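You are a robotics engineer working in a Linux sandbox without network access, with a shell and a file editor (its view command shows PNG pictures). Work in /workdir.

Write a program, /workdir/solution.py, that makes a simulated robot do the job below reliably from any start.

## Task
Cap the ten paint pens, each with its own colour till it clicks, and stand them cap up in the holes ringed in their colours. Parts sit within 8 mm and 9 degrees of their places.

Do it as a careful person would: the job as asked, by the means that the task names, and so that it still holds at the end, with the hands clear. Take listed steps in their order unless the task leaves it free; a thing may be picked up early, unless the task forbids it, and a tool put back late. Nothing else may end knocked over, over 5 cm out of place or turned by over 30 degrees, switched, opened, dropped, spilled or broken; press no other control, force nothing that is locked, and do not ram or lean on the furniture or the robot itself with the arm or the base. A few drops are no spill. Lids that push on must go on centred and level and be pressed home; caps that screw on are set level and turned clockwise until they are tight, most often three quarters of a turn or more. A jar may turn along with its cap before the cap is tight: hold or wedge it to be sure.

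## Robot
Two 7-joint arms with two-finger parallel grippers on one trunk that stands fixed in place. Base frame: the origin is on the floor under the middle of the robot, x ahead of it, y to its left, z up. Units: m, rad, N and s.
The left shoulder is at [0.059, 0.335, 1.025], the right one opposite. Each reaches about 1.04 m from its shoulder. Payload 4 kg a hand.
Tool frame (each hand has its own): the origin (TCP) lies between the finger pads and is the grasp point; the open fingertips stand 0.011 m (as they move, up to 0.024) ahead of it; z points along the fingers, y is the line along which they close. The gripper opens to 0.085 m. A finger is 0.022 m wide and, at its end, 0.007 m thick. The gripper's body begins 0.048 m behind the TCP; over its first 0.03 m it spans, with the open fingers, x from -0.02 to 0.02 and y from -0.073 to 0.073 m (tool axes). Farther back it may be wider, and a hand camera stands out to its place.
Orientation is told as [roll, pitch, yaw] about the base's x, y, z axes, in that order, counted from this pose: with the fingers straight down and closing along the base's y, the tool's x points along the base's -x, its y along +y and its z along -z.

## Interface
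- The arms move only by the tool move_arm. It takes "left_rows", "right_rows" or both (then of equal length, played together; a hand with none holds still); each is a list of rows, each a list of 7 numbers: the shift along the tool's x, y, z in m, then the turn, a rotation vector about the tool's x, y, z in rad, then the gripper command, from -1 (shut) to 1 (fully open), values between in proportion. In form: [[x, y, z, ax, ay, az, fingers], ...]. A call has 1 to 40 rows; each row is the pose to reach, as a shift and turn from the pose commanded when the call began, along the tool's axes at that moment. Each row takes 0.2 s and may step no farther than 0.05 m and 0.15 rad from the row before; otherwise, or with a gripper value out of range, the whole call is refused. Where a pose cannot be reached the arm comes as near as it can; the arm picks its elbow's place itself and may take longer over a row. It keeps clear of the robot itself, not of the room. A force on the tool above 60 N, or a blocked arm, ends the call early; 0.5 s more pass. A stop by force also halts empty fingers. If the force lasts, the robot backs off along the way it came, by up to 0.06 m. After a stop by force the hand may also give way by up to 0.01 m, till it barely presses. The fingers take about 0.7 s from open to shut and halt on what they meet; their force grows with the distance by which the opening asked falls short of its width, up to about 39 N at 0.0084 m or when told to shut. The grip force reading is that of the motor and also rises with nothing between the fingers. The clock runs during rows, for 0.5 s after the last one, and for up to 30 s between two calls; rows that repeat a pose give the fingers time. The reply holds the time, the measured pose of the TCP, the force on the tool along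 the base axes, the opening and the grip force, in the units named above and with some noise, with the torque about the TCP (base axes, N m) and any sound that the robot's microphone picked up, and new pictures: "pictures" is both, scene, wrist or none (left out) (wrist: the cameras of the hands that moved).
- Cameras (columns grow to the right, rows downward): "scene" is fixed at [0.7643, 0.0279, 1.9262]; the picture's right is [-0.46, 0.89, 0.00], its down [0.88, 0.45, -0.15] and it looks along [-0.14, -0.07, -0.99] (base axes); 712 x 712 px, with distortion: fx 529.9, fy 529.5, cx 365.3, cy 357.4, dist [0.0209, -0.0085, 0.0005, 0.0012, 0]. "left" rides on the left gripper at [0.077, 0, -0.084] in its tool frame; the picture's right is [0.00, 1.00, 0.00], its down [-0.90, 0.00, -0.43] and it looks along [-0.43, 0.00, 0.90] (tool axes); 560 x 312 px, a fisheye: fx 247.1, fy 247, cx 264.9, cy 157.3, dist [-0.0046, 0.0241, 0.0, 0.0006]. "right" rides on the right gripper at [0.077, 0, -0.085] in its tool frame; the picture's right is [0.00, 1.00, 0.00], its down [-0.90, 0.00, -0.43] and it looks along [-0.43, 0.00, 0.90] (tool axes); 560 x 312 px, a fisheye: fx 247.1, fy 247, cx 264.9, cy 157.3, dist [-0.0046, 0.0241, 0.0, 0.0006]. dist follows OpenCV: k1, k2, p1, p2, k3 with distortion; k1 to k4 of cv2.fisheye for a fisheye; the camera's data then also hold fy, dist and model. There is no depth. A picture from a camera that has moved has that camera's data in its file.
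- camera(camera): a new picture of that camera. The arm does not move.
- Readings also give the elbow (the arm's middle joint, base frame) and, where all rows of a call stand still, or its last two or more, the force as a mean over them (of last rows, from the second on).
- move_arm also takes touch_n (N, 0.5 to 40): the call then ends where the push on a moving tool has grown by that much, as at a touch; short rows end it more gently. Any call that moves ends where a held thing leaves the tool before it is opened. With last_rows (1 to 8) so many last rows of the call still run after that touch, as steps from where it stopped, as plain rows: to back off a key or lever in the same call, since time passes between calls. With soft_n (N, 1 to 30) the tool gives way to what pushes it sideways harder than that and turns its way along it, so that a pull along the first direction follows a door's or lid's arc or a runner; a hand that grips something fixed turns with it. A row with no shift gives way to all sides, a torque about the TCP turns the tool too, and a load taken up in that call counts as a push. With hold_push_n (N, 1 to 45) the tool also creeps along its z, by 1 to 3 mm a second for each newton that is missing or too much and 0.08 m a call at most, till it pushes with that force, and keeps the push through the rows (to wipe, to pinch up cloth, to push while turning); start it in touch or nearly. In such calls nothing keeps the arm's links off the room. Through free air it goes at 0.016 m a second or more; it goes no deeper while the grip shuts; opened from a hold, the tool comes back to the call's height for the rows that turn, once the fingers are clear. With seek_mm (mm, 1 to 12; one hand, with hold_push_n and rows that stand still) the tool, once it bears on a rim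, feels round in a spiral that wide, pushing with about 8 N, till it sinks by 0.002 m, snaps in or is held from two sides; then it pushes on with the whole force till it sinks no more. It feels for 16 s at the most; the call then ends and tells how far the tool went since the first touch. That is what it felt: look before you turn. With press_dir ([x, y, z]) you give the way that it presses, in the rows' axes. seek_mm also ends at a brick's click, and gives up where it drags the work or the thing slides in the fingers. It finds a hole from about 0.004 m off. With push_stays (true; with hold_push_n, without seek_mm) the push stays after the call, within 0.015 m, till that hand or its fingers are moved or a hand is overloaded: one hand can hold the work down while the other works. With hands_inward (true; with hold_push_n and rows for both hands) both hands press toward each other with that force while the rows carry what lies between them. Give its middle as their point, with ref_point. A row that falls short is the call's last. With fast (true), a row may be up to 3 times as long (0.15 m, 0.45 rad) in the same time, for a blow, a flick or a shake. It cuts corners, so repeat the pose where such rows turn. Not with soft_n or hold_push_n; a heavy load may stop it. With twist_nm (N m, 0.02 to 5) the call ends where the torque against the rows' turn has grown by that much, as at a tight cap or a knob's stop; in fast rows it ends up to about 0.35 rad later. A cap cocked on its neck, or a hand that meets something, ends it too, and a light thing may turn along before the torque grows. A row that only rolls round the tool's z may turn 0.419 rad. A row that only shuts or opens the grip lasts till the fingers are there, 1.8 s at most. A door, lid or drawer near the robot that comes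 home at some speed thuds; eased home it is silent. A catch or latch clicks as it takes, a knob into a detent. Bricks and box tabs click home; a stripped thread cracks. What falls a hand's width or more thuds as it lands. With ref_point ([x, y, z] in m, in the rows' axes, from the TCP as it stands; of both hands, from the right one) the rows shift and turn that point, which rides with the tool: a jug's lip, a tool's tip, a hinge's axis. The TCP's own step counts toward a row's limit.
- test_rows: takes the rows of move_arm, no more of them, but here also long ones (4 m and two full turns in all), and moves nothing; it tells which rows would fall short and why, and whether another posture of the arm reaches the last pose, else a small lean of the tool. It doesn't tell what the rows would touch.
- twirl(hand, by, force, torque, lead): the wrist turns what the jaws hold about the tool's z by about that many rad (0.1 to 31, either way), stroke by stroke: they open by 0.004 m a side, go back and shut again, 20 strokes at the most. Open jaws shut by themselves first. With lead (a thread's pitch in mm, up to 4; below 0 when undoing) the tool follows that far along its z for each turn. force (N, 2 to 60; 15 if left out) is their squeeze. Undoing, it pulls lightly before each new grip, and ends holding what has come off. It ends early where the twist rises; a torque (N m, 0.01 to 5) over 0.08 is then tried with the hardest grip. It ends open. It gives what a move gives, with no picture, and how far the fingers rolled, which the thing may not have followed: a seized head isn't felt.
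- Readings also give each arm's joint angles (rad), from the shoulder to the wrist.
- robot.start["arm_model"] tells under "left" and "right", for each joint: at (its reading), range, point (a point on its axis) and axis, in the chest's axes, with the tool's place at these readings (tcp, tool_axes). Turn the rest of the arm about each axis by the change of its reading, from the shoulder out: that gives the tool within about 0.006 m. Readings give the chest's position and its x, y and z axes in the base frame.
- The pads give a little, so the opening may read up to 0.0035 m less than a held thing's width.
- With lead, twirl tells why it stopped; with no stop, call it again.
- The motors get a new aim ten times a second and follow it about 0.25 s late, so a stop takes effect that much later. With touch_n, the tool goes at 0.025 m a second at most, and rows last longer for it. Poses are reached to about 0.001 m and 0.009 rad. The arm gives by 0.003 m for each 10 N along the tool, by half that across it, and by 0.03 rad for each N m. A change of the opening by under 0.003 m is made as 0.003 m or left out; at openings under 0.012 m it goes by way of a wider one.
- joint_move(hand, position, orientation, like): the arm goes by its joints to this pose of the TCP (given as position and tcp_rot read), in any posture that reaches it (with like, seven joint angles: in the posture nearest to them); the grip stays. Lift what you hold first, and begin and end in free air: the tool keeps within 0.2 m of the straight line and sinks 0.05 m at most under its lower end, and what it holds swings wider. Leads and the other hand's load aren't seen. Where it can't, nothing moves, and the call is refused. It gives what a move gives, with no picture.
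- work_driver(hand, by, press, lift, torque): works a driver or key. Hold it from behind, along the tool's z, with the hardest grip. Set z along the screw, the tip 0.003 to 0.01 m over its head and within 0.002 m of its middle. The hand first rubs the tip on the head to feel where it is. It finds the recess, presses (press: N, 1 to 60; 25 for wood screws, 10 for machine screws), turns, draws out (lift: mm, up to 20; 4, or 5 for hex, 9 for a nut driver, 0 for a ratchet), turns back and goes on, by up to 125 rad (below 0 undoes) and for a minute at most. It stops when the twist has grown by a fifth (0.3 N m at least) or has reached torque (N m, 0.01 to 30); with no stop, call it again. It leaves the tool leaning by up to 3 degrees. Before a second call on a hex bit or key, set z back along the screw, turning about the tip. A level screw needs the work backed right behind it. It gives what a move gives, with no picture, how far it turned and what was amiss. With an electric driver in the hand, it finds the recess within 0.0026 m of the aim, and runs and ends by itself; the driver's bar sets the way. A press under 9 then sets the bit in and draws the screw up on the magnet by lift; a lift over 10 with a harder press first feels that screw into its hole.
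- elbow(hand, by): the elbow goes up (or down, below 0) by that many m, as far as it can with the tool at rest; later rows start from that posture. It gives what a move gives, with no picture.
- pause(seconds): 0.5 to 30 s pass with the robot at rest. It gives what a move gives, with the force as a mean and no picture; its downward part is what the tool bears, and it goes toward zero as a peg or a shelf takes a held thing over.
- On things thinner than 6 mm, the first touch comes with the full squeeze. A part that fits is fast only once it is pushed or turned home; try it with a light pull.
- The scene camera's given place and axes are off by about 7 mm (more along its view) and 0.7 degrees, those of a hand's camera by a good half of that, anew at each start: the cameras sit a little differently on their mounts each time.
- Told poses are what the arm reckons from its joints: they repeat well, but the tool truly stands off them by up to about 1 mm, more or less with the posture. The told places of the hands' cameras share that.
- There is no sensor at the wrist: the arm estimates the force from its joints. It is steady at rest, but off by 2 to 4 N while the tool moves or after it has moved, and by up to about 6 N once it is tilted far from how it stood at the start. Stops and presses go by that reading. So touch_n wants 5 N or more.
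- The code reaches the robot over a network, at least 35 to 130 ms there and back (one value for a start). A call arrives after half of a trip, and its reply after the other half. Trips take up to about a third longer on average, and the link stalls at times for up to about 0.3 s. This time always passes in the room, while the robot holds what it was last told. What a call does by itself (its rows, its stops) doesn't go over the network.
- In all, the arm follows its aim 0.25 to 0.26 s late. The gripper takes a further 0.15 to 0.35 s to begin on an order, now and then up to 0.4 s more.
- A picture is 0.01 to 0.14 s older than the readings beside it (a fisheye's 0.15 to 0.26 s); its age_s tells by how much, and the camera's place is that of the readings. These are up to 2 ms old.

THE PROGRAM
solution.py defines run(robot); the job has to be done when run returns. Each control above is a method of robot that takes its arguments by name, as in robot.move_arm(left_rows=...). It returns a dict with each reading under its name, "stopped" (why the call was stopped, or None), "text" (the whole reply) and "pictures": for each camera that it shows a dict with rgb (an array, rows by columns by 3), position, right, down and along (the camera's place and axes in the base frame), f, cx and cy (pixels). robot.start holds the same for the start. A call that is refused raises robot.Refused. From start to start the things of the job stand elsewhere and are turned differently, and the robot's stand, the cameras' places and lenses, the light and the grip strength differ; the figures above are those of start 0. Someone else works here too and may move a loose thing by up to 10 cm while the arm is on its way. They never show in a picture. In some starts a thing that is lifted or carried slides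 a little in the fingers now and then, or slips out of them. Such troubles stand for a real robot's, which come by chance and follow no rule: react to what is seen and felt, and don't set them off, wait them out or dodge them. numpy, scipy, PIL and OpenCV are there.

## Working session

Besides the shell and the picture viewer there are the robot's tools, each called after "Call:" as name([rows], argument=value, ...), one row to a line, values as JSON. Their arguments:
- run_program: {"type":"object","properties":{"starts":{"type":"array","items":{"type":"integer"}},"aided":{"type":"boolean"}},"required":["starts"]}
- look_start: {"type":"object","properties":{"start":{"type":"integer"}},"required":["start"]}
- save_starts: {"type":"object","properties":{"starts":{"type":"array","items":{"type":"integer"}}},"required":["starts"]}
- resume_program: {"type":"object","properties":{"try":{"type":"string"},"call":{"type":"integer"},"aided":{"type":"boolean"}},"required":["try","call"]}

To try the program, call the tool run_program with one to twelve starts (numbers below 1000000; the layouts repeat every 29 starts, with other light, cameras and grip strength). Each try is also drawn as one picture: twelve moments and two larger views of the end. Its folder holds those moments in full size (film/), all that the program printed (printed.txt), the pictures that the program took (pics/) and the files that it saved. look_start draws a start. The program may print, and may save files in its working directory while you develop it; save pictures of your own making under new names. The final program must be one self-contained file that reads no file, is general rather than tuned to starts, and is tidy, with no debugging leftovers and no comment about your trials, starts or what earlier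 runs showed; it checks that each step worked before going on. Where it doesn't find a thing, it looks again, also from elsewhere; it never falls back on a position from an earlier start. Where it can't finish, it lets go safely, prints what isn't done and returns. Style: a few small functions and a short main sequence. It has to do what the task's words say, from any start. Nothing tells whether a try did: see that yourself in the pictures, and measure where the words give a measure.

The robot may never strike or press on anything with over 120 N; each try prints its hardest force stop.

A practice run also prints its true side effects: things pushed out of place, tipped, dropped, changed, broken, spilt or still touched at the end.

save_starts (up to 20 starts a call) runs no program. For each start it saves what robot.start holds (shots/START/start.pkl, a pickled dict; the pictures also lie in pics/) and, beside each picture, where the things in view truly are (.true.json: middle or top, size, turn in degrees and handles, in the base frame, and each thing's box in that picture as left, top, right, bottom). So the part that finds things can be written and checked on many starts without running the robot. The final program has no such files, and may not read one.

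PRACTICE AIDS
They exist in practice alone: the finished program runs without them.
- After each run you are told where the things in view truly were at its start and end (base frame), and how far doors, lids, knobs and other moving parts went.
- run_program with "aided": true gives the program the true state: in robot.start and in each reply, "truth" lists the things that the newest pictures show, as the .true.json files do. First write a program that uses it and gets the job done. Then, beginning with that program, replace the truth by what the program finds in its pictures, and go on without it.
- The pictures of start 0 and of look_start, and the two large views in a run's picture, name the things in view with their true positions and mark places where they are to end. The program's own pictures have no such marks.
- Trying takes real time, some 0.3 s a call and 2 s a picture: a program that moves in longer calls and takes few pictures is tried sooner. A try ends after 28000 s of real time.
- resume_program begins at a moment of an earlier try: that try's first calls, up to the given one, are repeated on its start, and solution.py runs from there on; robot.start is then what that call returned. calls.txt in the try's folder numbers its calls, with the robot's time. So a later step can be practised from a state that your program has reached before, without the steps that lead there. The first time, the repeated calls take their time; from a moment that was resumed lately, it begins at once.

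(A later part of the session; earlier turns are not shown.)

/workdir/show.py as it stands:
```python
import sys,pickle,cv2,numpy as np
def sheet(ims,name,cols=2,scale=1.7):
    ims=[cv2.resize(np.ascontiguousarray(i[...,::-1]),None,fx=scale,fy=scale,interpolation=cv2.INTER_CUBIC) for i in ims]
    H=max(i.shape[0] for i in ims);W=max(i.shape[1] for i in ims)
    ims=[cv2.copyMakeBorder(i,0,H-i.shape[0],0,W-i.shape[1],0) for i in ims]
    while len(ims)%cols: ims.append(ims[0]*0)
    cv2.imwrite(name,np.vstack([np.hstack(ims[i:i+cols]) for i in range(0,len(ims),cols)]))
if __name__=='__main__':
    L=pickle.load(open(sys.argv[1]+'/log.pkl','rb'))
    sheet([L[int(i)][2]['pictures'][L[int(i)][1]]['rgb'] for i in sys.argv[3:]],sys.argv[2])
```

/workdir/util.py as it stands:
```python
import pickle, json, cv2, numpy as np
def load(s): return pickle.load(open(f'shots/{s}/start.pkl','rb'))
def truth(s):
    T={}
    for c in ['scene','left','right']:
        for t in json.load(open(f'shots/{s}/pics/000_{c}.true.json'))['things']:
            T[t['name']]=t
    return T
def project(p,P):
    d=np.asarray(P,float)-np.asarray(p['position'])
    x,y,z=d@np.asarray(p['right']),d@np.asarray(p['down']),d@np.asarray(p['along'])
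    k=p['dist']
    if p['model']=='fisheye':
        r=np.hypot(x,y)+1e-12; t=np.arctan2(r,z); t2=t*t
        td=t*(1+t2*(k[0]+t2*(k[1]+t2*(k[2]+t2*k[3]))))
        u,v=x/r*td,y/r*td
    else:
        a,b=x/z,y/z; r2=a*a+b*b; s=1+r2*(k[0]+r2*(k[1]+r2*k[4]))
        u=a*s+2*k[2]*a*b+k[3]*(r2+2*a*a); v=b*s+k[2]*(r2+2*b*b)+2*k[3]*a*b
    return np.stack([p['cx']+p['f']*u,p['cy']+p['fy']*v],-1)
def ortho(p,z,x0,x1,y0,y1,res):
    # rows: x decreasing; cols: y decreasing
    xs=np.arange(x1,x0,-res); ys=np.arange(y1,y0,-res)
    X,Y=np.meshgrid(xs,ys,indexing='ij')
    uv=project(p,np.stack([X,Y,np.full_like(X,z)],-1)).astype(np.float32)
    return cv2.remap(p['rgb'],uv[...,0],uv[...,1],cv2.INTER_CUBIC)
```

```bash
cd /workdir; cat model.py; echo ------; tail -n 120 solution.py; cat shots/0/pics/*scene.true.json | head -c 3000
```

```text
MODEL= {'left': {'at': [-0.16895, 0.5215, -0.78732, 1.38597, 0.36774, 1.38282, 2.52322], 'range': [[-3.05433, 3.05433], [-2.19911, 2.19911], [-3.05433, 3.05433], [0.03491, 2.53073], [-3.05433, 3.05433], [-2.04204, 2.04204], [-3.05433, 3.05433]], 'point': [[0.06, 0.33, -0.1284], [0.0591, 0.3353, 0.0], [0.1613, 0.3592, 0.1824], [0.2616, 0.3717, 0.3671], [0.4252, 0.2478, 0.3305], [0.5099, 0.1873, 0.3108], [0.5099, 0.1871, 0.1433]], 'axis': [[0.0, 0.0, -1.0], [-0.1681, 0.9858, 0.0], [0.4911, 0.0838, 0.8671], [0.4869, 0.799, -0.353], [0.8003, -0.57, -0.1863], [0.5802, 0.8145, 0.0002], [0.0007, -0.0002, -1.0]], 'slides': [False, False, False, False, False, False, False], 'tcp': [0.51, 0.1871, 0.0013], 'tool_axes': [[-1.0, 0.0006, -0.0007], [0.0006, 1.0, -0.0002], [0.0007, -0.0002, -1.0]]}, 'right': {'at': [-0.09564, 0.53774, -0.74718, 1.31825, 0.35867, 1.42105, 2.50629], 'range': [[-3.05433, 3.05433], [-2.19911, 2.19911], [-3.05433, 3.05433], [0.03491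, 2.53073], [-3.05433, 3.05433], [-2.04204, 2.04204], [-3.05433, 3.05433]], 'point': [[0.06, -0.33, -0.1284], [0.0595, -0.3354, 0.0], [0.1661, -0.352, 0.1807], [0.2702, -0.3573, 0.3636], [0.4331, -0.2304, 0.3347], [0.5175, -0.1684, 0.3189], [0.5173, -0.1681, 0.1515]], 'axis': [[0.0, 0.0, 1.0], [0.0955, 0.9954, 0.0], [-0.5099, 0.0489, -0.8589], [-0.5109, 0.786, 0.3481], [-0.7976, -0.5845, 0.1492], [-0.591, 0.8067, 0.001], [0.0006, -0.0008, 1.0]], 'slides': [False, False, False, False, False, False, False], 'tcp': [0.5172, -0.168, 0.0094], 'tool_axes': [[-1.0, 0.003, 0.0006], [0.003, 1.0, 0.0008], [-0.0006, 0.0008, -1.0]]}}
------
import time, pickle
import numpy as np
from scipy.spatial.transform import Rotation as Rot
DOWN=np.diag([-1.,1,-1])
def pose(r,h): return np.array(r[h+'_position']), Rot.from_euler('xyz',r[h+'_tcp_rot']).as_matrix()@DOWN
def ori(yaw=0,pitch=0,roll=0): return Rot.from_euler('xyz',[roll,pitch,yaw],degrees=True).as_matrix()@DOWN
class Bot:
    def __init__(s,robot):
        s.robot=robot; s.r=robot.start; s.g={h:s.r[h+'_grip_width']/0.0425-1 for h in('left','right')}; s.log=[]
        s.g={h:min(1,v) if v>-0.3 else -1 for h,v in s.g.items()}
    def rows(s,h,p,R,n):
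        p0,R0=pose(s.r,h); d=R0.T@(np.array(p)-p0); w=Rot.from_matrix(R0.T@R).as_rotvec()
        return [[*(d*k/n),*(w*k/n),s.g[h]] for k in range(1,n+1)]
    def go(s,step=0.045,**kw):
        T={h:kw.pop(h) for h in('left','right') if h in kw}
        n=1
        for h,(p,R) in T.items():
            p0,R0=pose(s.r,h)
            n=max(n,int(np.ceil(np.linalg.norm(np.array(p)-p0)/step)),int(np.ceil(Rot.from_matrix(R0.T@R).magnitude()/0.14)))
        t=time.time()
        s.r=s.robot.move_arm(**{h+'_rows':s.rows(h,*T[h],n) for h in T},**kw)
        print('go',n,'real %.1f'%(time.time()-t),'t',s.r['time'],s.r['stopped'],[(h,np.round((pose(s.r,h)[0]-T[h][0])*1e3,1).tolist(),round(Rot.from_matrix(pose(s.r,h)[1].T@T[h][1]).magnitude(),4),s.r[h+'_joint angles'],s.r[h+'_contact_force']) for h in T])
        return s.r
    def grip(s,h,w):
        s.g[h]=w/0.0425-1
        s.r=s.robot.move_arm(**{h+'_rows':[[0,0,0,0,0,0,s.g[h]]]})
        print('grip',h,w,s.r[h+'_grip_width'],s.r[h+'_grasp_force'],s.r['time'])
    def pic(s,c,tag=''):
        t=time.time(); r=s.robot.camera(camera=c); s.log.append((tag,c,r,{k:v for k,v in s.r.items() if k!='pictures'})); print('pic',len(s.log)-1,tag,c,'%.1f'%(time.time()-t))
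        return r
    def save(s): pickle.dump(s.log,open('log.pkl','wb'))
def unit(v): return np.asarray(v,float)/np.linalg.norm(v)
def turn(axis,a): return Rot.from_rotvec(np.asarray(axis,float)*a).as_matrix()
def frame(p,R):
    T=np.eye(4);T[:3,:3]=R;T[:3,3]=p;return T
REST=np.array([0,.7,0,1.3,0,1.1,0])
class Arm:
    def __init__(s,m,chest):
        s.at,s.range,s.point,s.axis=(np.array(m[k]) for k in('at','range','point','axis'))
        s.point=s.point+chest; s.tcp=np.array(m['tcp'])+chest; s.axes=np.array(m['tool_axes']).T
        s.axis/=np.linalg.norm(s.axis,axis=1)[:,None]
    def fk(s,q):
        R=np.eye(3);t=np.zeros(3);P=[];A=[]
        for Ri,p,a in zip(Rot.from_rotvec(s.axis*(q-s.at)[:,None]).as_matrix(),s.point,s.axis):
            P.append(R@p+t);A.append(R@a)
            t=t+R@(p-Ri@p);R=R@Ri
        p=R@s.tcp+t
        return p,R@s.axes,np.vstack([np.cross(A,p-np.array(P)).T,np.array(A).T]),np.array(P)
    def ik(s,p,R):
        q=REST.copy()
        for i in range(60):
            tp,tR,J,_=s.fk(q)
            e=np.r_[p-tp,Rot.from_matrix(R@tR.T).as_rotvec()]
            pull=-(q-REST)*[0.1,0,0.3,0,0.05,0,0]; pull[6]=-np.sign(q[6])*max(0,abs(q[6])-2.4)
            Ji=J.T@np.linalg.inv(J@J.T+1e-4*np.eye(6))
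            dq=Ji@e+(pull-Ji@(J@pull))*(i<50)
            if i==0: q[6]+=e[3:]@J[3:,6]
            else: q+=dq*min(1,0.5/np.abs(dq).max())
            q[6]=(q[6]+np.pi)%(2*np.pi)-np.pi
        return q,np.linalg.norm(e)
def along(c,a,y):
    a=unit(a);y=unit(y-a*(a@y));return frame(c,np.c_[a,y,np.cross(a,y)])
inv=np.linalg.inv
def sh(x=0,y=0,z=0): return frame([x,y,z],np.eye(3))
def rt(ax,a): return frame([0,0,0],turn(ax,a))
np.set_printoptions(suppress=True,precision=3,linewidth=150)
class B2(Bot):
    def __init__(s,robot,model):
        super().__init__(robot)
        s.arms={h:Arm(model[h],np.array([0,0,1.0248])) for h in('left','right')}
    def here(s,h): return frame(*pose(s.r,h))
    def mv(s,h,X,**kw):
        A=s.here(h); q,e=s.arms[h].ik(X[:3,3],X[:3,:3]); q0=s.r[h+'_joint angles']
        D=inv(A)@X; z=D[:3,2]; ax=np.cross([0,0,1],z); sw=ax/(np.linalg.norm(ax)+1e-12)*np.arccos(np.clip(z[2],-1,1))
        Tw=turn(sw,-1)@D[:3,:3]; tw=np.arctan2(Tw[1,0],Tw[0,0])
        want=(q[6]-q0[6])*(1 if h=='left' else -1)
        if not kw.pop('near',False): tw+=2*np.pi*np.round((want-tw)/(2*np.pi))
        n=int(max(1,np.ceil(np.linalg.norm(D[:3,3])/kw.pop('step',.048)),np.ceil(np.hypot(np.linalg.norm(sw),tw)/.145)))
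        rows=[[*(D[:3,3]*k/n),*Rot.from_matrix(turn(sw,k/n)@turn([0,0,1],tw*k/n)).as_rotvec(),s.g[h]] for k in range(1,n+1)]
        t=time.time();t0=s.r['time']
        s.r=s.robot.move_arm(**{h+'_rows':rows},**kw); E=inv(X)@s.here(h)
        print('mv',h,n,'tw %.2f real %.1f sim %.1f'%(tw,time.time()-t,s.r['time']-t0),s.r['stopped'],E[:3,3]*1e3,round(Rot.from_matrix(E[:3,:3]).magnitude(),3),'ik',q.round(2),'q',s.r[h+'_joint angles'],'F',s.r['left_contact_force'],s.r['right_contact_force'],{k:v for k,v in s.r.items() if 'sound' in k or 'hear' in k or 'click' in str(v) and k!='text'})
    def tr(s,r,*names):
        for t in r['truth']:
            if t['name'] in names: print('   ',t)
SIDE={'left':1,'right':-1}
def aim(target,dist,az,tilt,twist):
    az,tilt,twist=np.radians([az,tilt,twist])
    R=turn([0,0,1],az)@turn([0,1,0],-tilt)@np.diag([1.,-1,-1])@turn([0,0,1],twist)
    return frame(np.array(target)-dist*R[:,2],R)
class B3(B2):
    def mv2(s,hold=1,**G):
        P={};n=1
        for h,X in G.items():
            A=s.here(h); q,e=s.arms[h].ik(X[:3,3],X[:3,:3]); q0=s.r[h+'_joint angles']
            D=inv(A)@X; z=D[:3,2]; ax=np.cross([0,0,1],z); sw=ax/(np.linalg.norm(ax)+1e-12)*np.arccos(np.clip(z[2],-1,1))
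            Tw=turn(sw,-1)@D[:3,:3]; tw=np.arctan2(Tw[1,0],Tw[0,0])
            tw+=2*np.pi*np.round(((q[6]-q0[6])*SIDE[h]-tw)/(2*np.pi))
            n=int(max(n,np.ceil(np.linalg.norm(D[:3,3])/.048),np.ceil(np.hypot(np.linalg.norm(sw),tw)/.145))); P[h]=D,sw,tw,q
        rows={h+'_rows':[[*(D[:3,3]*k/n),*Rot.from_matrix(turn(sw,k/n)@turn([0,0,1],tw*k/n)).as_rotvec(),s.g[h]] for k in [*range(1,n+1)]+[n]*hold] for h,(D,sw,tw,q) in P.items()}
        t=time.time();t0=s.r['time']; s.r=s.robot.move_arm(**rows)
        print('mv2',n,'real %.1f sim %.1f'%(time.time()-t,s.r['time']-t0),s.r['stopped'])
        for h,X in G.items():
            E=inv(X)@s.here(h); print('    ',h,(E[:3,3]*1e3).round(1),round(Rot.from_matrix(E[:3,:3]).magnitude(),3),P[h][3].round(2),s.r[h+'_joint angles'])
def run(robot):
    print(time.time())
    b=B3(robot,robot.start['arm_model']); T={t['name']:t for t in robot.start['truth']}
    b.g={'left':-0.3,'right':-0.3}
    S=np.array(T['pen stand']['centre'])+[0,0,.02]
    def both(tag): b.pic('left',tag); b.pic('right',tag)
    for tw,tilt in ((170,35),(70,42),(-30,32)):
        b.mv2(**{h:aim(S,0.19,-70*s,tilt,(tw-50)*s) for h,s in SIDE.items()}); both('calib')
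    C={'left':np.array(T['red paint pen']['centre'])+[0,.07,0],'right':np.array(T['blue paint pen']['centre'])-[0,.07,0]}
    b.mv2(**{h:aim(C[h],0.2,0,20,0) for h,s in SIDE.items()}); both('survey'); b.pic('scene','survey')
    b.mv2(**{h:aim(C[h]+[.06,.06*s,0],0.07,0,25,0) for h,s in SIDE.items()}); both('close')
    b.mv2(**{h:aim(C[h]+[-.09,.04*s,0],0.07,0,0,30*s) for h,s in SIDE.items()}); both('close')
    b.save(); print(time.time())
{"time_s": 0.0, "things": [{"name": "pen stand", "centre": [0.689, -0.026, 0.781], "size": [0.256, 0.094, 0.042], "yaw": 40.0, "tilt": 0, "foot_top_z": [0.76, 0.802], "box": [324, 328, 392, 455]}, {"name": "red paint pen", "centre": [0.673, 0.255, 0.781], "size": [0.015, 0.015, 0.128], "yaw": -90.0, "tilt": 90, "foot_top_z": [0.773, 0.788], "box": [465, 417, 494, 473]}, {"name": "orange paint pen", "centre": [0.673, -0.221, 0.781], "size": [0.015, 0.015, 0.128], "yaw": -90.0, "tilt": 90, "foot_top_z": [0.773, 0.788], "box": [267, 316, 298, 370]}, {"name": "yellow paint pen", "centre": [0.673, 0.323, 0.781], "size": [0.015, 0.015, 0.128], "yaw": -90.0, "tilt": 90, "foot_top_z": [0.773, 0.788], "box": [494, 432, 523, 489]}, {"name": "green paint pen", "centre": [0.673, 0.187, 0.781], "size": [0.015, 0.015, 0.128], "yaw": -90.0, "tilt": 90, "foot_top_z": [0.773, 0.788], "box": [436, 402, 465, 458]}, {"name": "teal paint pen", "centre": [0.673, -0.289, 0.781], "size": [0.015, 0.015, 0.128], "yaw": -90.0, "tilt": 90, "foot_top_z": [0.773, 0.788], "box": [239, 303, 271, 355]}, {"name": "blue paint pen", "centre": [0.673, -0.255, 0.781], "size": [0.015, 0.015, 0.128], "yaw": -90.0, "tilt": 90, "foot_top_z": [0.773, 0.788], "box": [253, 310, 284, 362]}, {"name": "purple paint pen", "centre": [0.673, 0.289, 0.781], "size": [0.015, 0.015, 0.128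], "yaw": -90.0, "tilt": 90, "foot_top_z": [0.773, 0.788], "box": [479, 425, 509, 481]}, {"name": "pink paint pen", "centre": [0.673, -0.187, 0.781], "size": [0.015, 0.015, 0.128], "yaw": -90.0, "tilt": 90, "foot_top_z": [0.773, 0.788], "box": [281, 324, 311, 376]}, {"name": "brown paint pen", "centre": [0.673, -0.323, 0.781], "size": [0.015, 0.015, 0.128], "yaw": -90.0, "tilt": 90, "foot_top_z": [0.773, 0.788], "box": [226, 296, 257, 348]}, {"name": "black paint pen", "centre": [0.673, 0.221, 0.781], "size": [0.015, 0.015, 0.128], "yaw": -90.0, "tilt": 90, "foot_top_z": [0.773, 0.788], "box": [450, 410, 480, 466]}, {"name": "red pen cap", "centre": [0.609, -0.445, 0.768], "size": [0.017, 0.016, 0.04], "yaw": 49.0, "tilt": 90, "foot_top_z": [0.757, 0.779], "box": [199, 268, 219, 281]}, {"name": "orange pen cap", "centre": [0.75, -0.507, 0.768], "size": [0.017, 0.016, 0.04], "yaw": 29.0, "tilt": 90, "foot_top_z": [0.76, 0.776], "box": [142, 312, 163, 321]}, {"name": "yellow pen cap", "centre": [0.567, 0.359, 0.768], "size": [0.017, 0.016, 0.04], "yaw": -147.0, "tilt": 90, "foot_top_z": [0.76, 0.776], "box": [531, 419, 553, 429]}, {"name": "green pen cap", "centre": [0.783, -0.18, 0.768], "size": [0.017, 0.016, 0.04], "yaw": -161.0, "tilt": 90, "foot_top_z": [0.757, 0.779], "box": [265, 393, 284, 402]}, {"name": "teal pen cap", "centre": [0.565, 0.429, 0.768], "size": [0.017, 0.016, 0.04], "yaw": 119.0, "tilt": 90, "foot_top_z": [0.757, 0.779], "box": [568, 429, 577, 448]}]}
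```

View /workdir/start0/pics/000_scene.png

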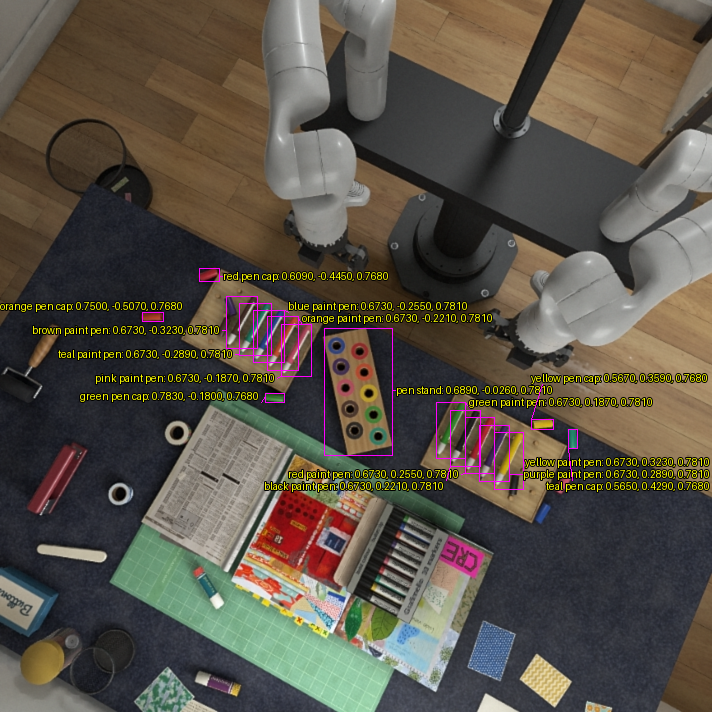

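```bash
cd /workdir; python3 -c "
import pickle
L=pickle.load(open('runs/008_start25/log.pkl','rb'))
for i,l in enumerate(L): print(i,l[0],l[1])
"; python3 show.py runs/008_start25 v/a.png 0 1 2 3 4 5; python3 show.py runs/008_start25 v/b.png 6 7 9 10 11 12; ls v; cat runs/008_start25/printed.txt | cut -c1-200
```

```text
0 calib left
1 calib right
2 calib left
3 calib right
4 calib left
5 calib right
6 survey left
7 survey right
8 survey scene
9 close left
10 close right
11 close left
12 close right
a.png
b.png
c.png
m0.png
m1.png
m2.png
m3.png
1798287360.2642384
mv2 11 real 6.9 sim 3.2 None
     left [-0.2 -0.   0.5] 0.002 [ 0.1   0.96 -0.75  1.01  0.23  0.85  2.76] [0.077, 0.983, -0.822, 1.004, 0.319, 0.864, 2.717]
     right [ 0.1 -0.  -0.1] 0.006 [-0.17  0.76  0.05  1.21 -0.7   1.18 -2.48] [-0.363, 0.785, -0.328, 1.201, -0.417, 1.086, -2.651]
pic 0 calib left 4.1
pic 1 calib right 2.8
mv2 32 real 13.5 sim 7.4 None
     left [-0.1  0.1 -1.2] 0.004 [ 0.25  0.82 -0.16  1.23 -0.69  0.72  1.68] [0.066, 0.88, -0.553, 1.22, -0.216, 0.637, 1.384]
     right [-0.   0.6 -0.3] 0.008 [-0.3   0.79 -0.04  1.28 -0.79  1.15  2.21] [-0.799, 1.239, -1.452, 1.244, 0.646, 1.086, 1.299]
pic 2 calib left 4.8
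pic 3 calib right 3.0
mv2 13 real 5.7 sim 3.6 None
     left [-0.3  0.4  0.2] 0.007 [ 0.37  0.88 -0.11  0.91 -0.37  0.97 -0.45] [0.421, 0.873, 0.01, 0.927, -0.489, 0.984, -0.394]
     right [-0.2 -0.   0.1] 0.003 [-0.18  0.75 -0.04  1.17 -0.57  1.17  0.2 ] [-0.569, 0.941, -0.958, 1.148, 0.236, 1.084, -0.298]
pic 4 calib left 3.3
pic 5 calib right 2.9
mv2 7 real 4.2 sim 2.6 None
     left [ 1.1 -0.7  0.4] 0.003 [ 0.19  0.53 -0.03  1.46  0.12  0.81 -0.28] [0.37, 0.536, 0.26, 1.463, -0.099, 0.817, -0.113]
     right [-0.3  0.5 -0.9] 0.002 [-0.15  0.54  0.02  1.44 -0.09  0.82  0.22] [-0.606, 0.672, -0.784, 1.415, 0.574, 0.911, -0.265]
pic 6 survey left 5.5
pic 7 survey right 3.2
pic 8 survey scene 3.0
mv2 4 real 3.1 sim 1.9 None
     left [-0.4  0.9  0.5] 0.005 [ 0.08  0.83  0.    1.37  0.06  0.51 -0.13] [0.164, 0.827, 0.159, 1.379, -0.178, 0.508, 0.059]
     right [-0.2 -0.1  1.2] 0.002 [-0.24  0.88 -0.    1.25 -0.18  0.59  0.37] [-0.555, 0.993, -0.67, 1.232, 0.723, 0.689, -0.22]
pic 9 close left 3.1
pic 10 close right 2.4
mv2 5 real 3.4 sim 2.0 None
     left [-0.2 -0.1 -1.4] 0.006 [ 0.1   0.81 -0.02  1.28  0.01  1.05  0.4 ] [0.131, 0.805, 0.035, 1.281, -0.024, 1.058, 0.426]
     right [ 0.3  0.2 -1.4] 0.005 [-0.19  0.85  0.03  1.19 -0.02  1.1   0.75] [-0.557, 0.993, -0.806, 1.169, 0.696, 1.244, 0.298]
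pic 11 close left 2.5
pic 12 close right 3.4
1798287441.2052581
```

View /workdir/v/a.png

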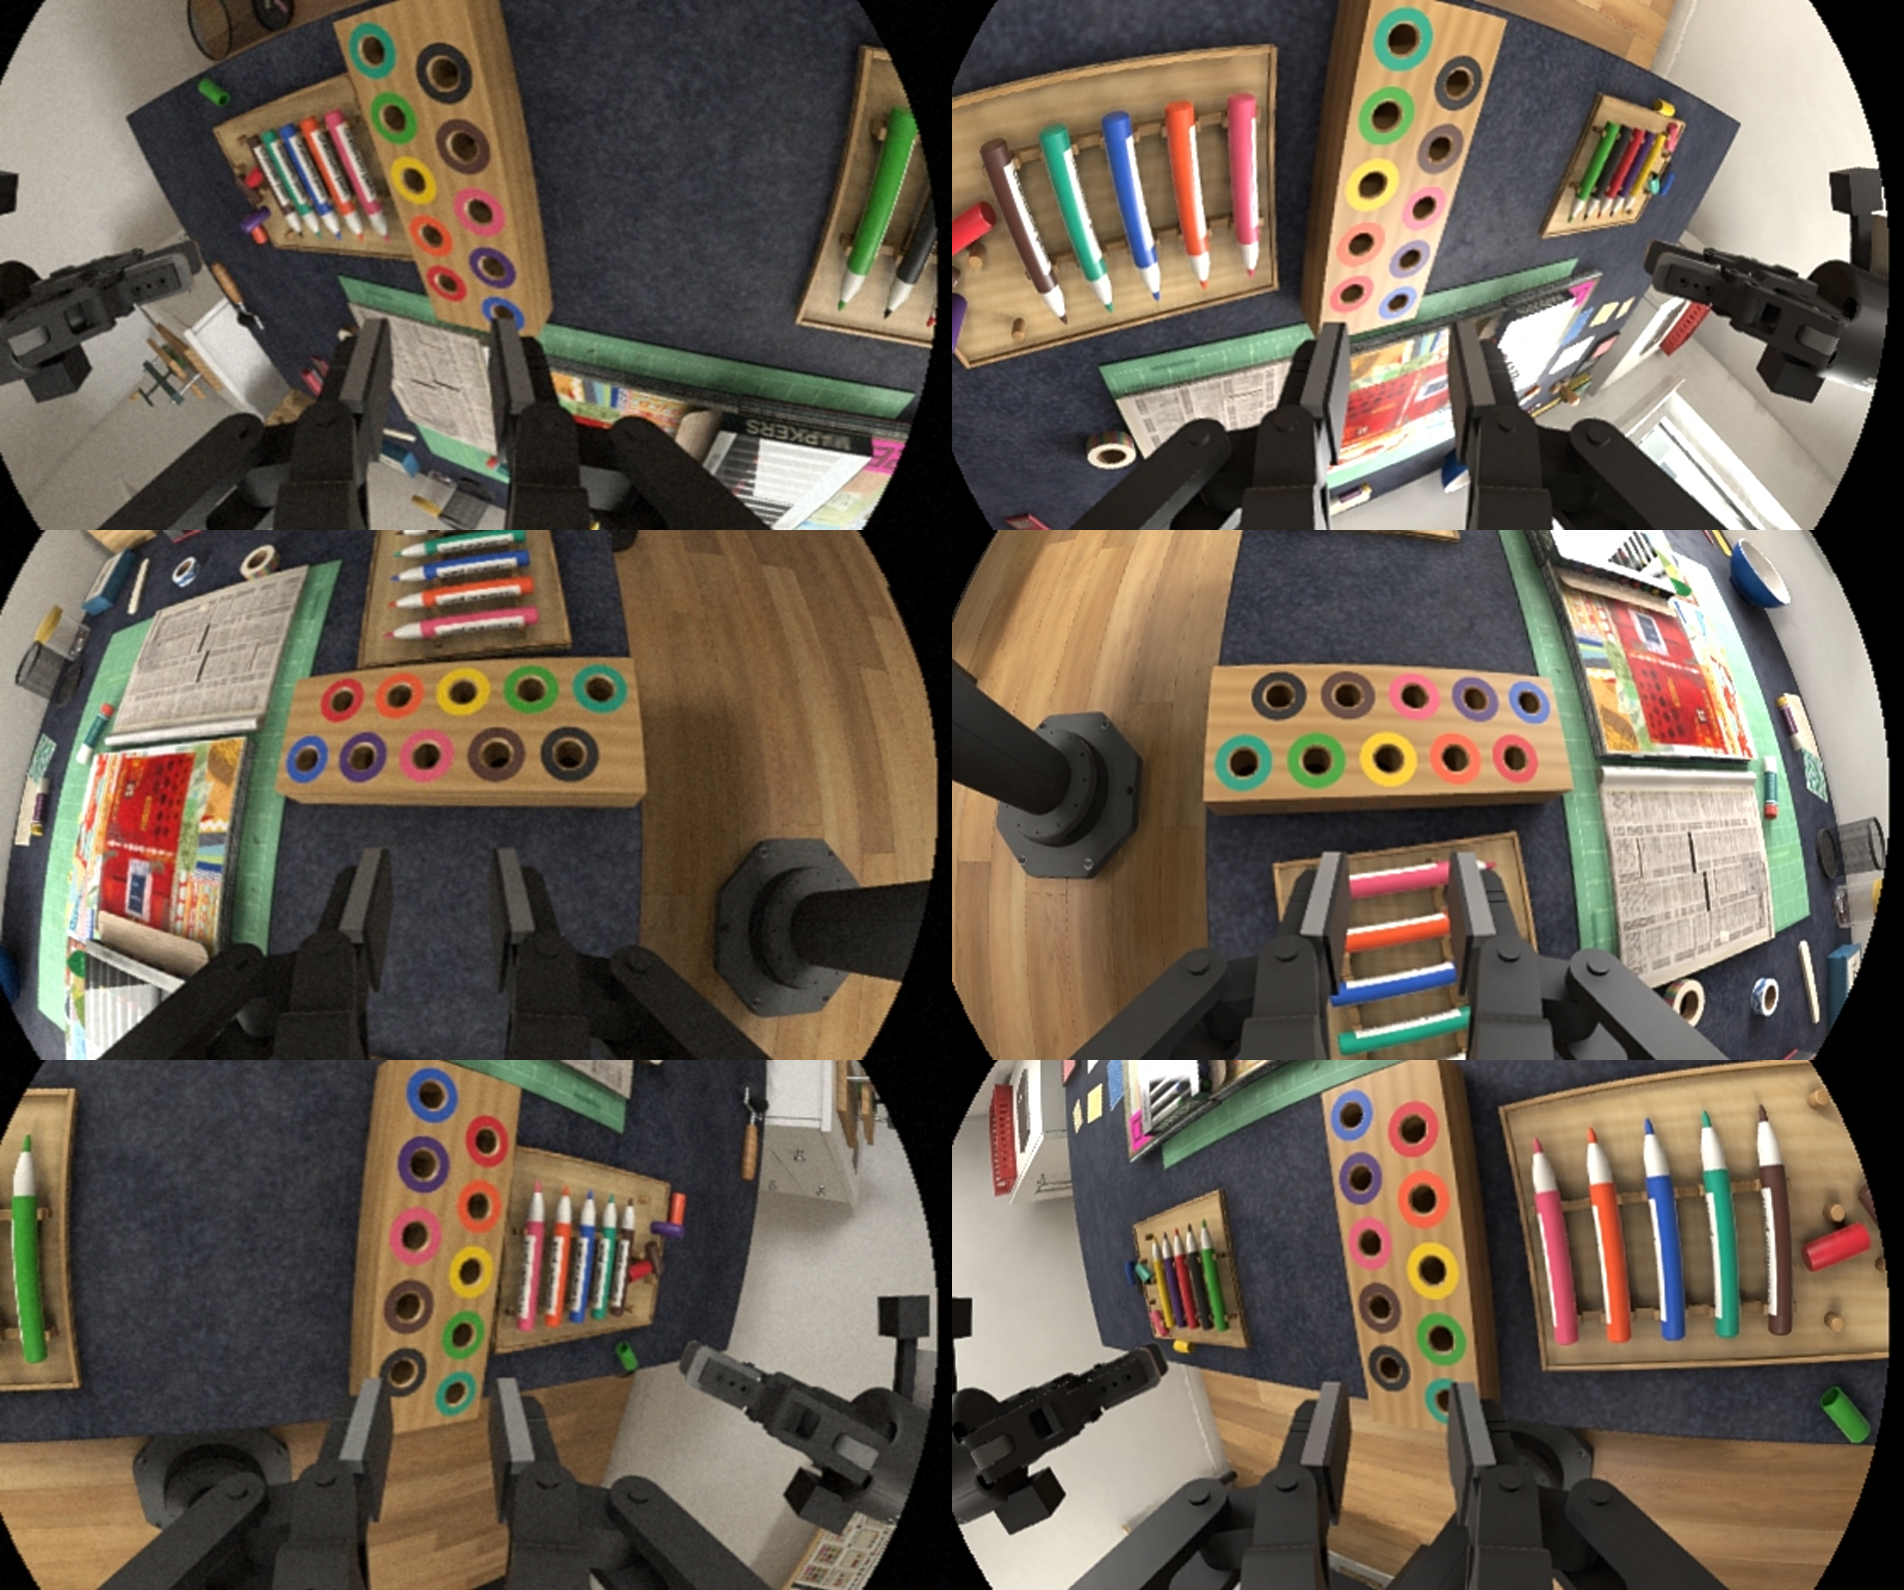

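View /workdir/v/b.png

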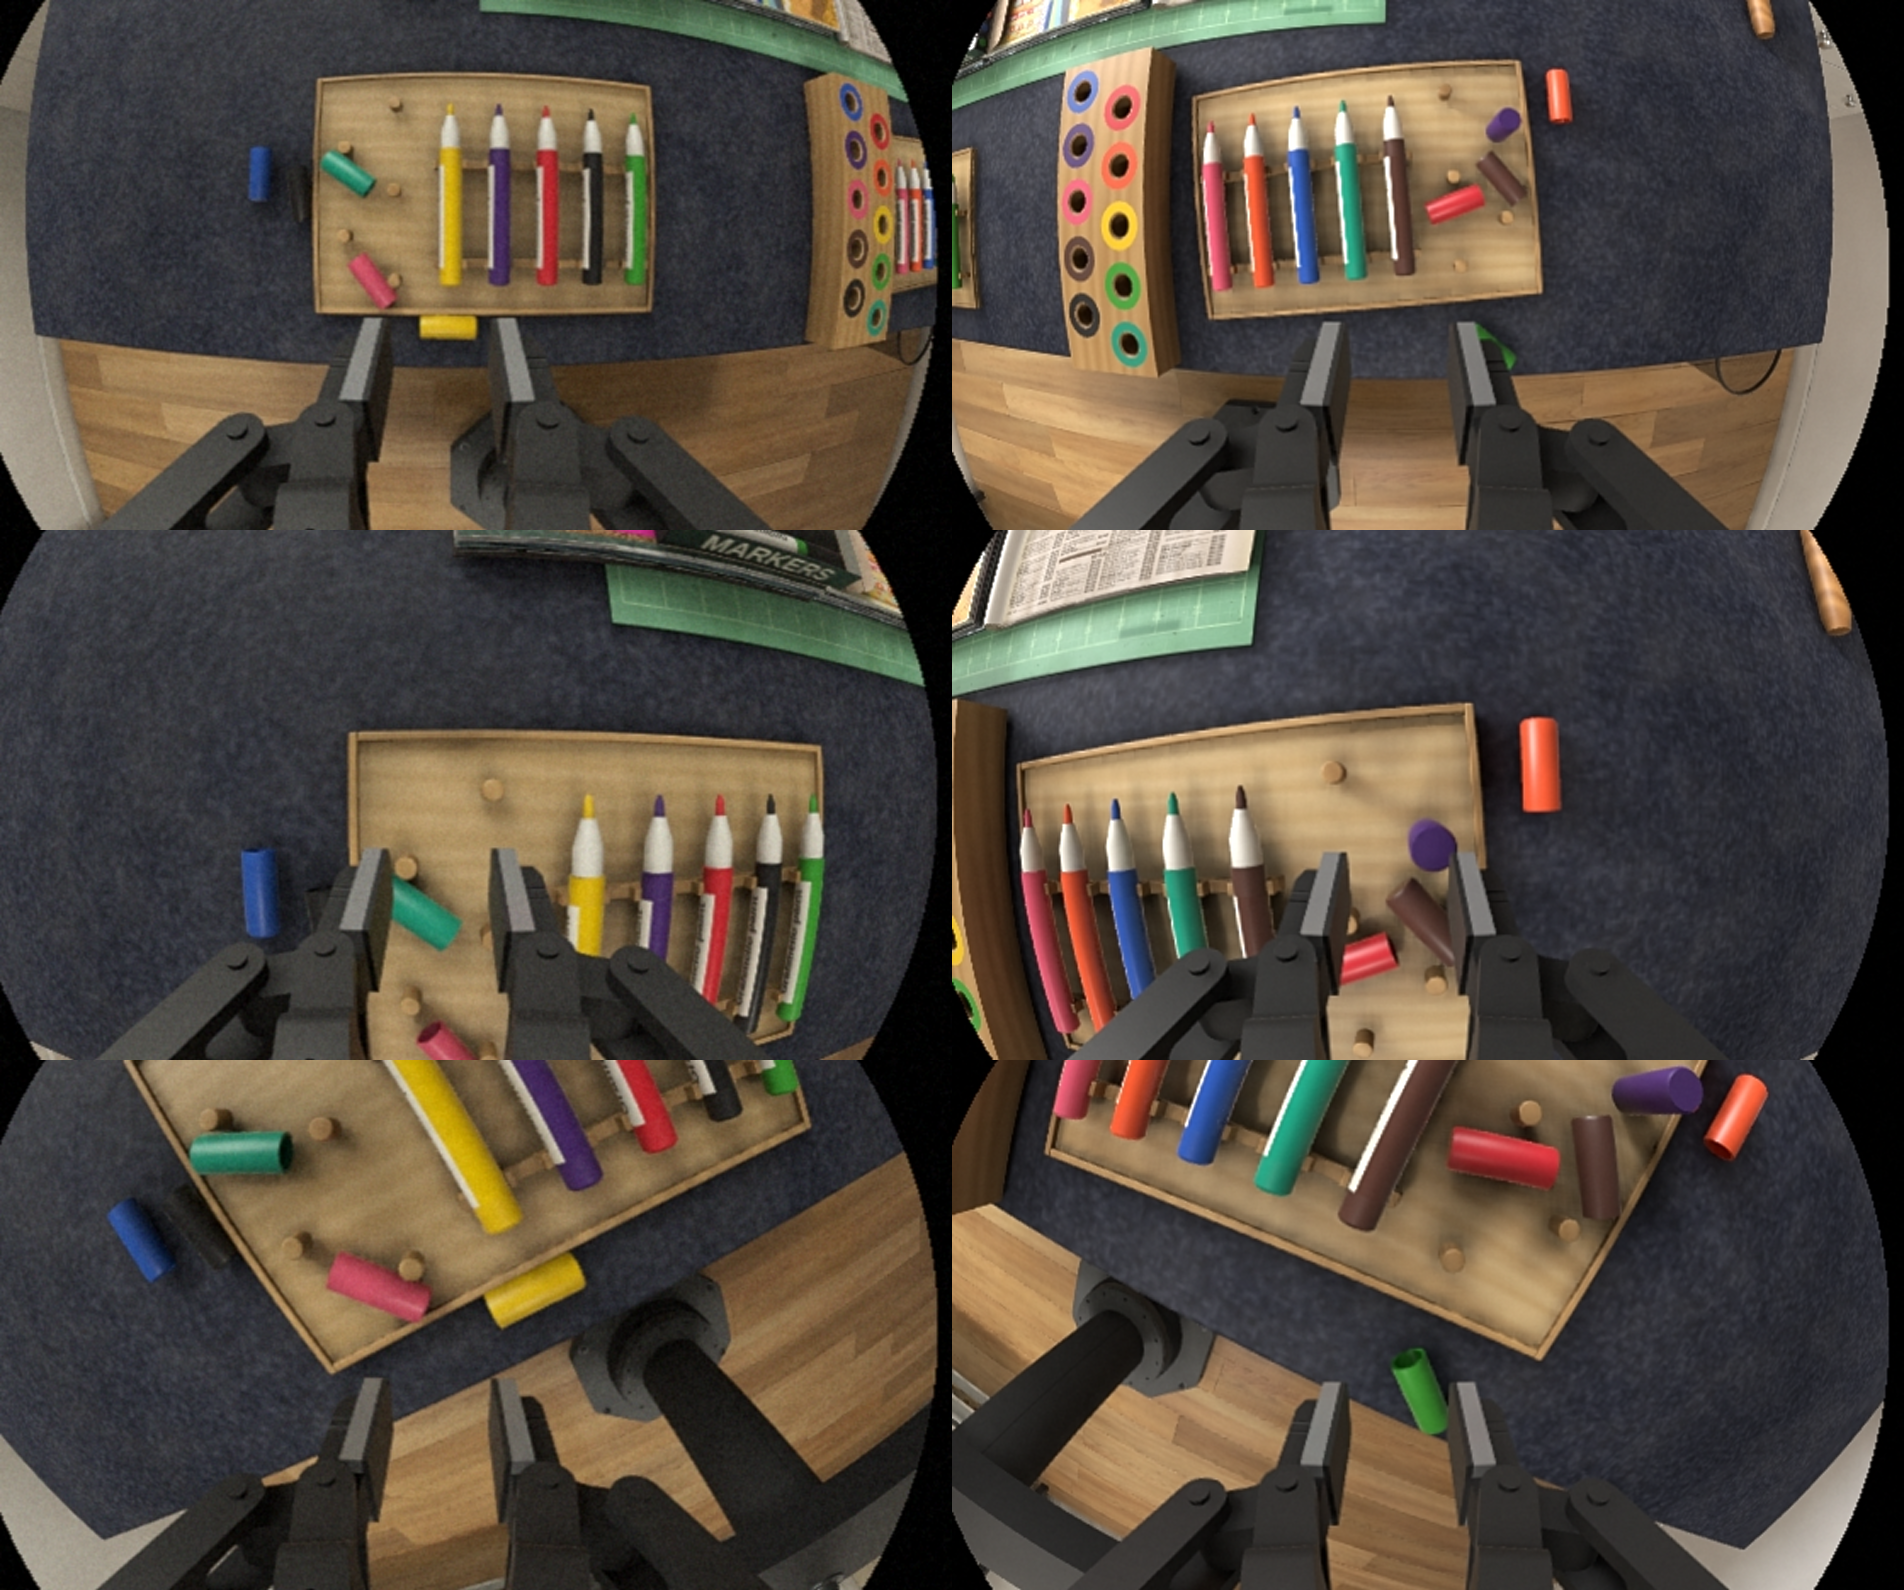

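```bash
cd /workdir; cat > c1.py <<'E'
from util import *
np.set_printoptions(suppress=True,precision=2,linewidth=170)
C='red orange yellow green teal blue purple pink brown black'.split()
out={}
for s in range(29):
    st=load(s);T=truth(s)
    S=T['pen stand']
    caps=[(T[c+' pen cap']['centre'],T[c+' pen cap']['tilt']) for c in C if c+' pen cap' in T]
    print(s,S['centre'][:2],S['yaw'],T['red paint pen']['centre'][:2],T['red paint pen']['yaw']+90,T['blue paint pen']['centre'][:2],T['blue paint pen']['yaw']+90,[ (c[2],t) for c,t in caps if t not in(90,)or c[2] not in (.768,.774)])
A=np.array([T[c+' pen cap']['centre'] for s in range(29) for T in [truth(s)] for c in C if c+' pen cap' in T])
print(A.min(0),A.max(0),np.abs(A[:,1]).min(),np.percentile(np.abs(A[:,1]),[5,25,50,75,95]),np.percentile(A[:,0],[5,25,50,75,95]))
E
python3 c1.py; python3 -c "
from util import *;from show import sheet
sheet([load(s)['pictures'][c]['rgb'] for s in (3,7,12) for c in ('left','right')],'v/a.png',scale=1.3)"
```

```text
0 [0.689, -0.026] 40.0 [0.673, 0.255] 0.0 [0.673, -0.255] 0.0 []
1 [0.643, -0.064] -93.0 [0.584, 0.174] -1.0 [0.573, -0.305] 0.0 []
2 [0.706, -0.013] 144.0 [0.673, 0.205] 0.0 [0.673, -0.305] 0.0 [(0.786, 0)]
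3 [0.618, -0.005] -21.0 [0.551, 0.243] 0.0 [0.573, -0.255] 0.0 []
4 [0.636, -0.036] 3.0 [0.604, 0.296] 0.0 [0.633, -0.233] 6.0 [(0.786, 0)]
5 [0.633, -0.002] -118.0 [0.623, 0.255] 0.0 [0.633, -0.252] 0.0 [(0.786, 0)]
6 [0.609, -0.042] -66.0 [0.573, 0.205] 0.0 [0.585, -0.304] 4.0 [(0.786, 0)]
7 [0.697, -0.04] 99.0 [0.623, 0.205] 0.0 [0.623, -0.305] 0.0 [(0.775, 92)]
8 [0.628, -0.065] 20.0 [0.623, 0.255] 0.0 [0.623, -0.255] 0.0 [(0.786, 0)]
9 [0.577, 0.053] 24.0 [0.586, 0.33] -2.0 [0.573, -0.155] 0.0 []
10 [0.785, 0.046] -94.0 [0.723, 0.305] 0.0 [0.744, -0.208] 5.0 []
11 [0.649, 0.156] 162.0 [0.623, 0.355] 0.0 [0.615, -0.156] 12.0 [(0.786, 0)]
12 [0.655, 0.076] -175.0 [0.623, 0.285] 0.0 [0.623, -0.205] 0.0 [(0.786, 0), (0.786, 0)]
13 [0.627, 0.112] -79.0 [0.573, 0.355] 0.0 [0.595, -0.165] -7.0 [(0.786, 0), (0.786, 0)]
14 [0.692, 0.037] -58.0 [0.673, 0.305] 0.0 [0.687, -0.224] -2.0 []
15 [0.706, 0.062] 156.0 [0.673, 0.305] 0.0 [0.673, -0.205] 0.0 [(0.786, 0)]
16 [0.692, -0.047] -168.0 [0.676, 0.232] 5.0 [0.673, -0.255] 0.0 [(0.786, 0)]
17 [0.726, 0.051] 176.0 [0.739, 0.289] -8.0 [0.705, -0.249] 1.0 []
18 [0.639, -0.036] 58.0 [0.651, 0.215] 3.0 [0.636, -0.334] -10.0 [(0.786, 0), (0.786, 0)]
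19 [0.717, 0.0] -78.0 [0.656, 0.272] 2.0 [0.693, -0.255] 0.0 [(0.786, 0)]
20 [0.58, -0.061] -97.0 [0.573, 0.205] 0.0 [0.573, -0.305] 0.0 []
21 [0.695, 0.054] -90.0 [0.623, 0.305] 0.0 [0.623, -0.205] 0.0 []
22 [0.647, 0.048] -173.0 [0.604, 0.297] 3.0 [0.623, -0.255] 0.0 []
23 [0.695, -0.092] -86.0 [0.673, 0.155] 0.0 [0.69, -0.339] 2.0 []
24 [0.756, 0.042] 3.0 [0.723, 0.205] 0.0 [0.706, -0.33] 2.0 [(0.786, 0), (0.786, 0)]
25 [0.726, -0.175] -179.0 [0.723, 0.155] 0.0 [0.734, -0.341] 5.0 []
26 [0.583, -0.02] 27.0 [0.59, 0.224] 4.0 [0.573, -0.255] 0.0 [(0.786, 0)]
27 [0.656, 0.06] 51.0 [0.626, 0.3] -1.0 [0.62, -0.185] -2.0 [(0.786, 0)]
28 [0.695, -0.008] -61.0 [0.7, 0.252] 1.0 [0.673, -0.255] 0.0 []
[ 0.47 -0.55  0.77] [0.83 0.53 0.79] 0.084 [0.18 0.31 0.36 0.43 0.5 ] [0.47 0.57 0.62 0.7  0.78]
```

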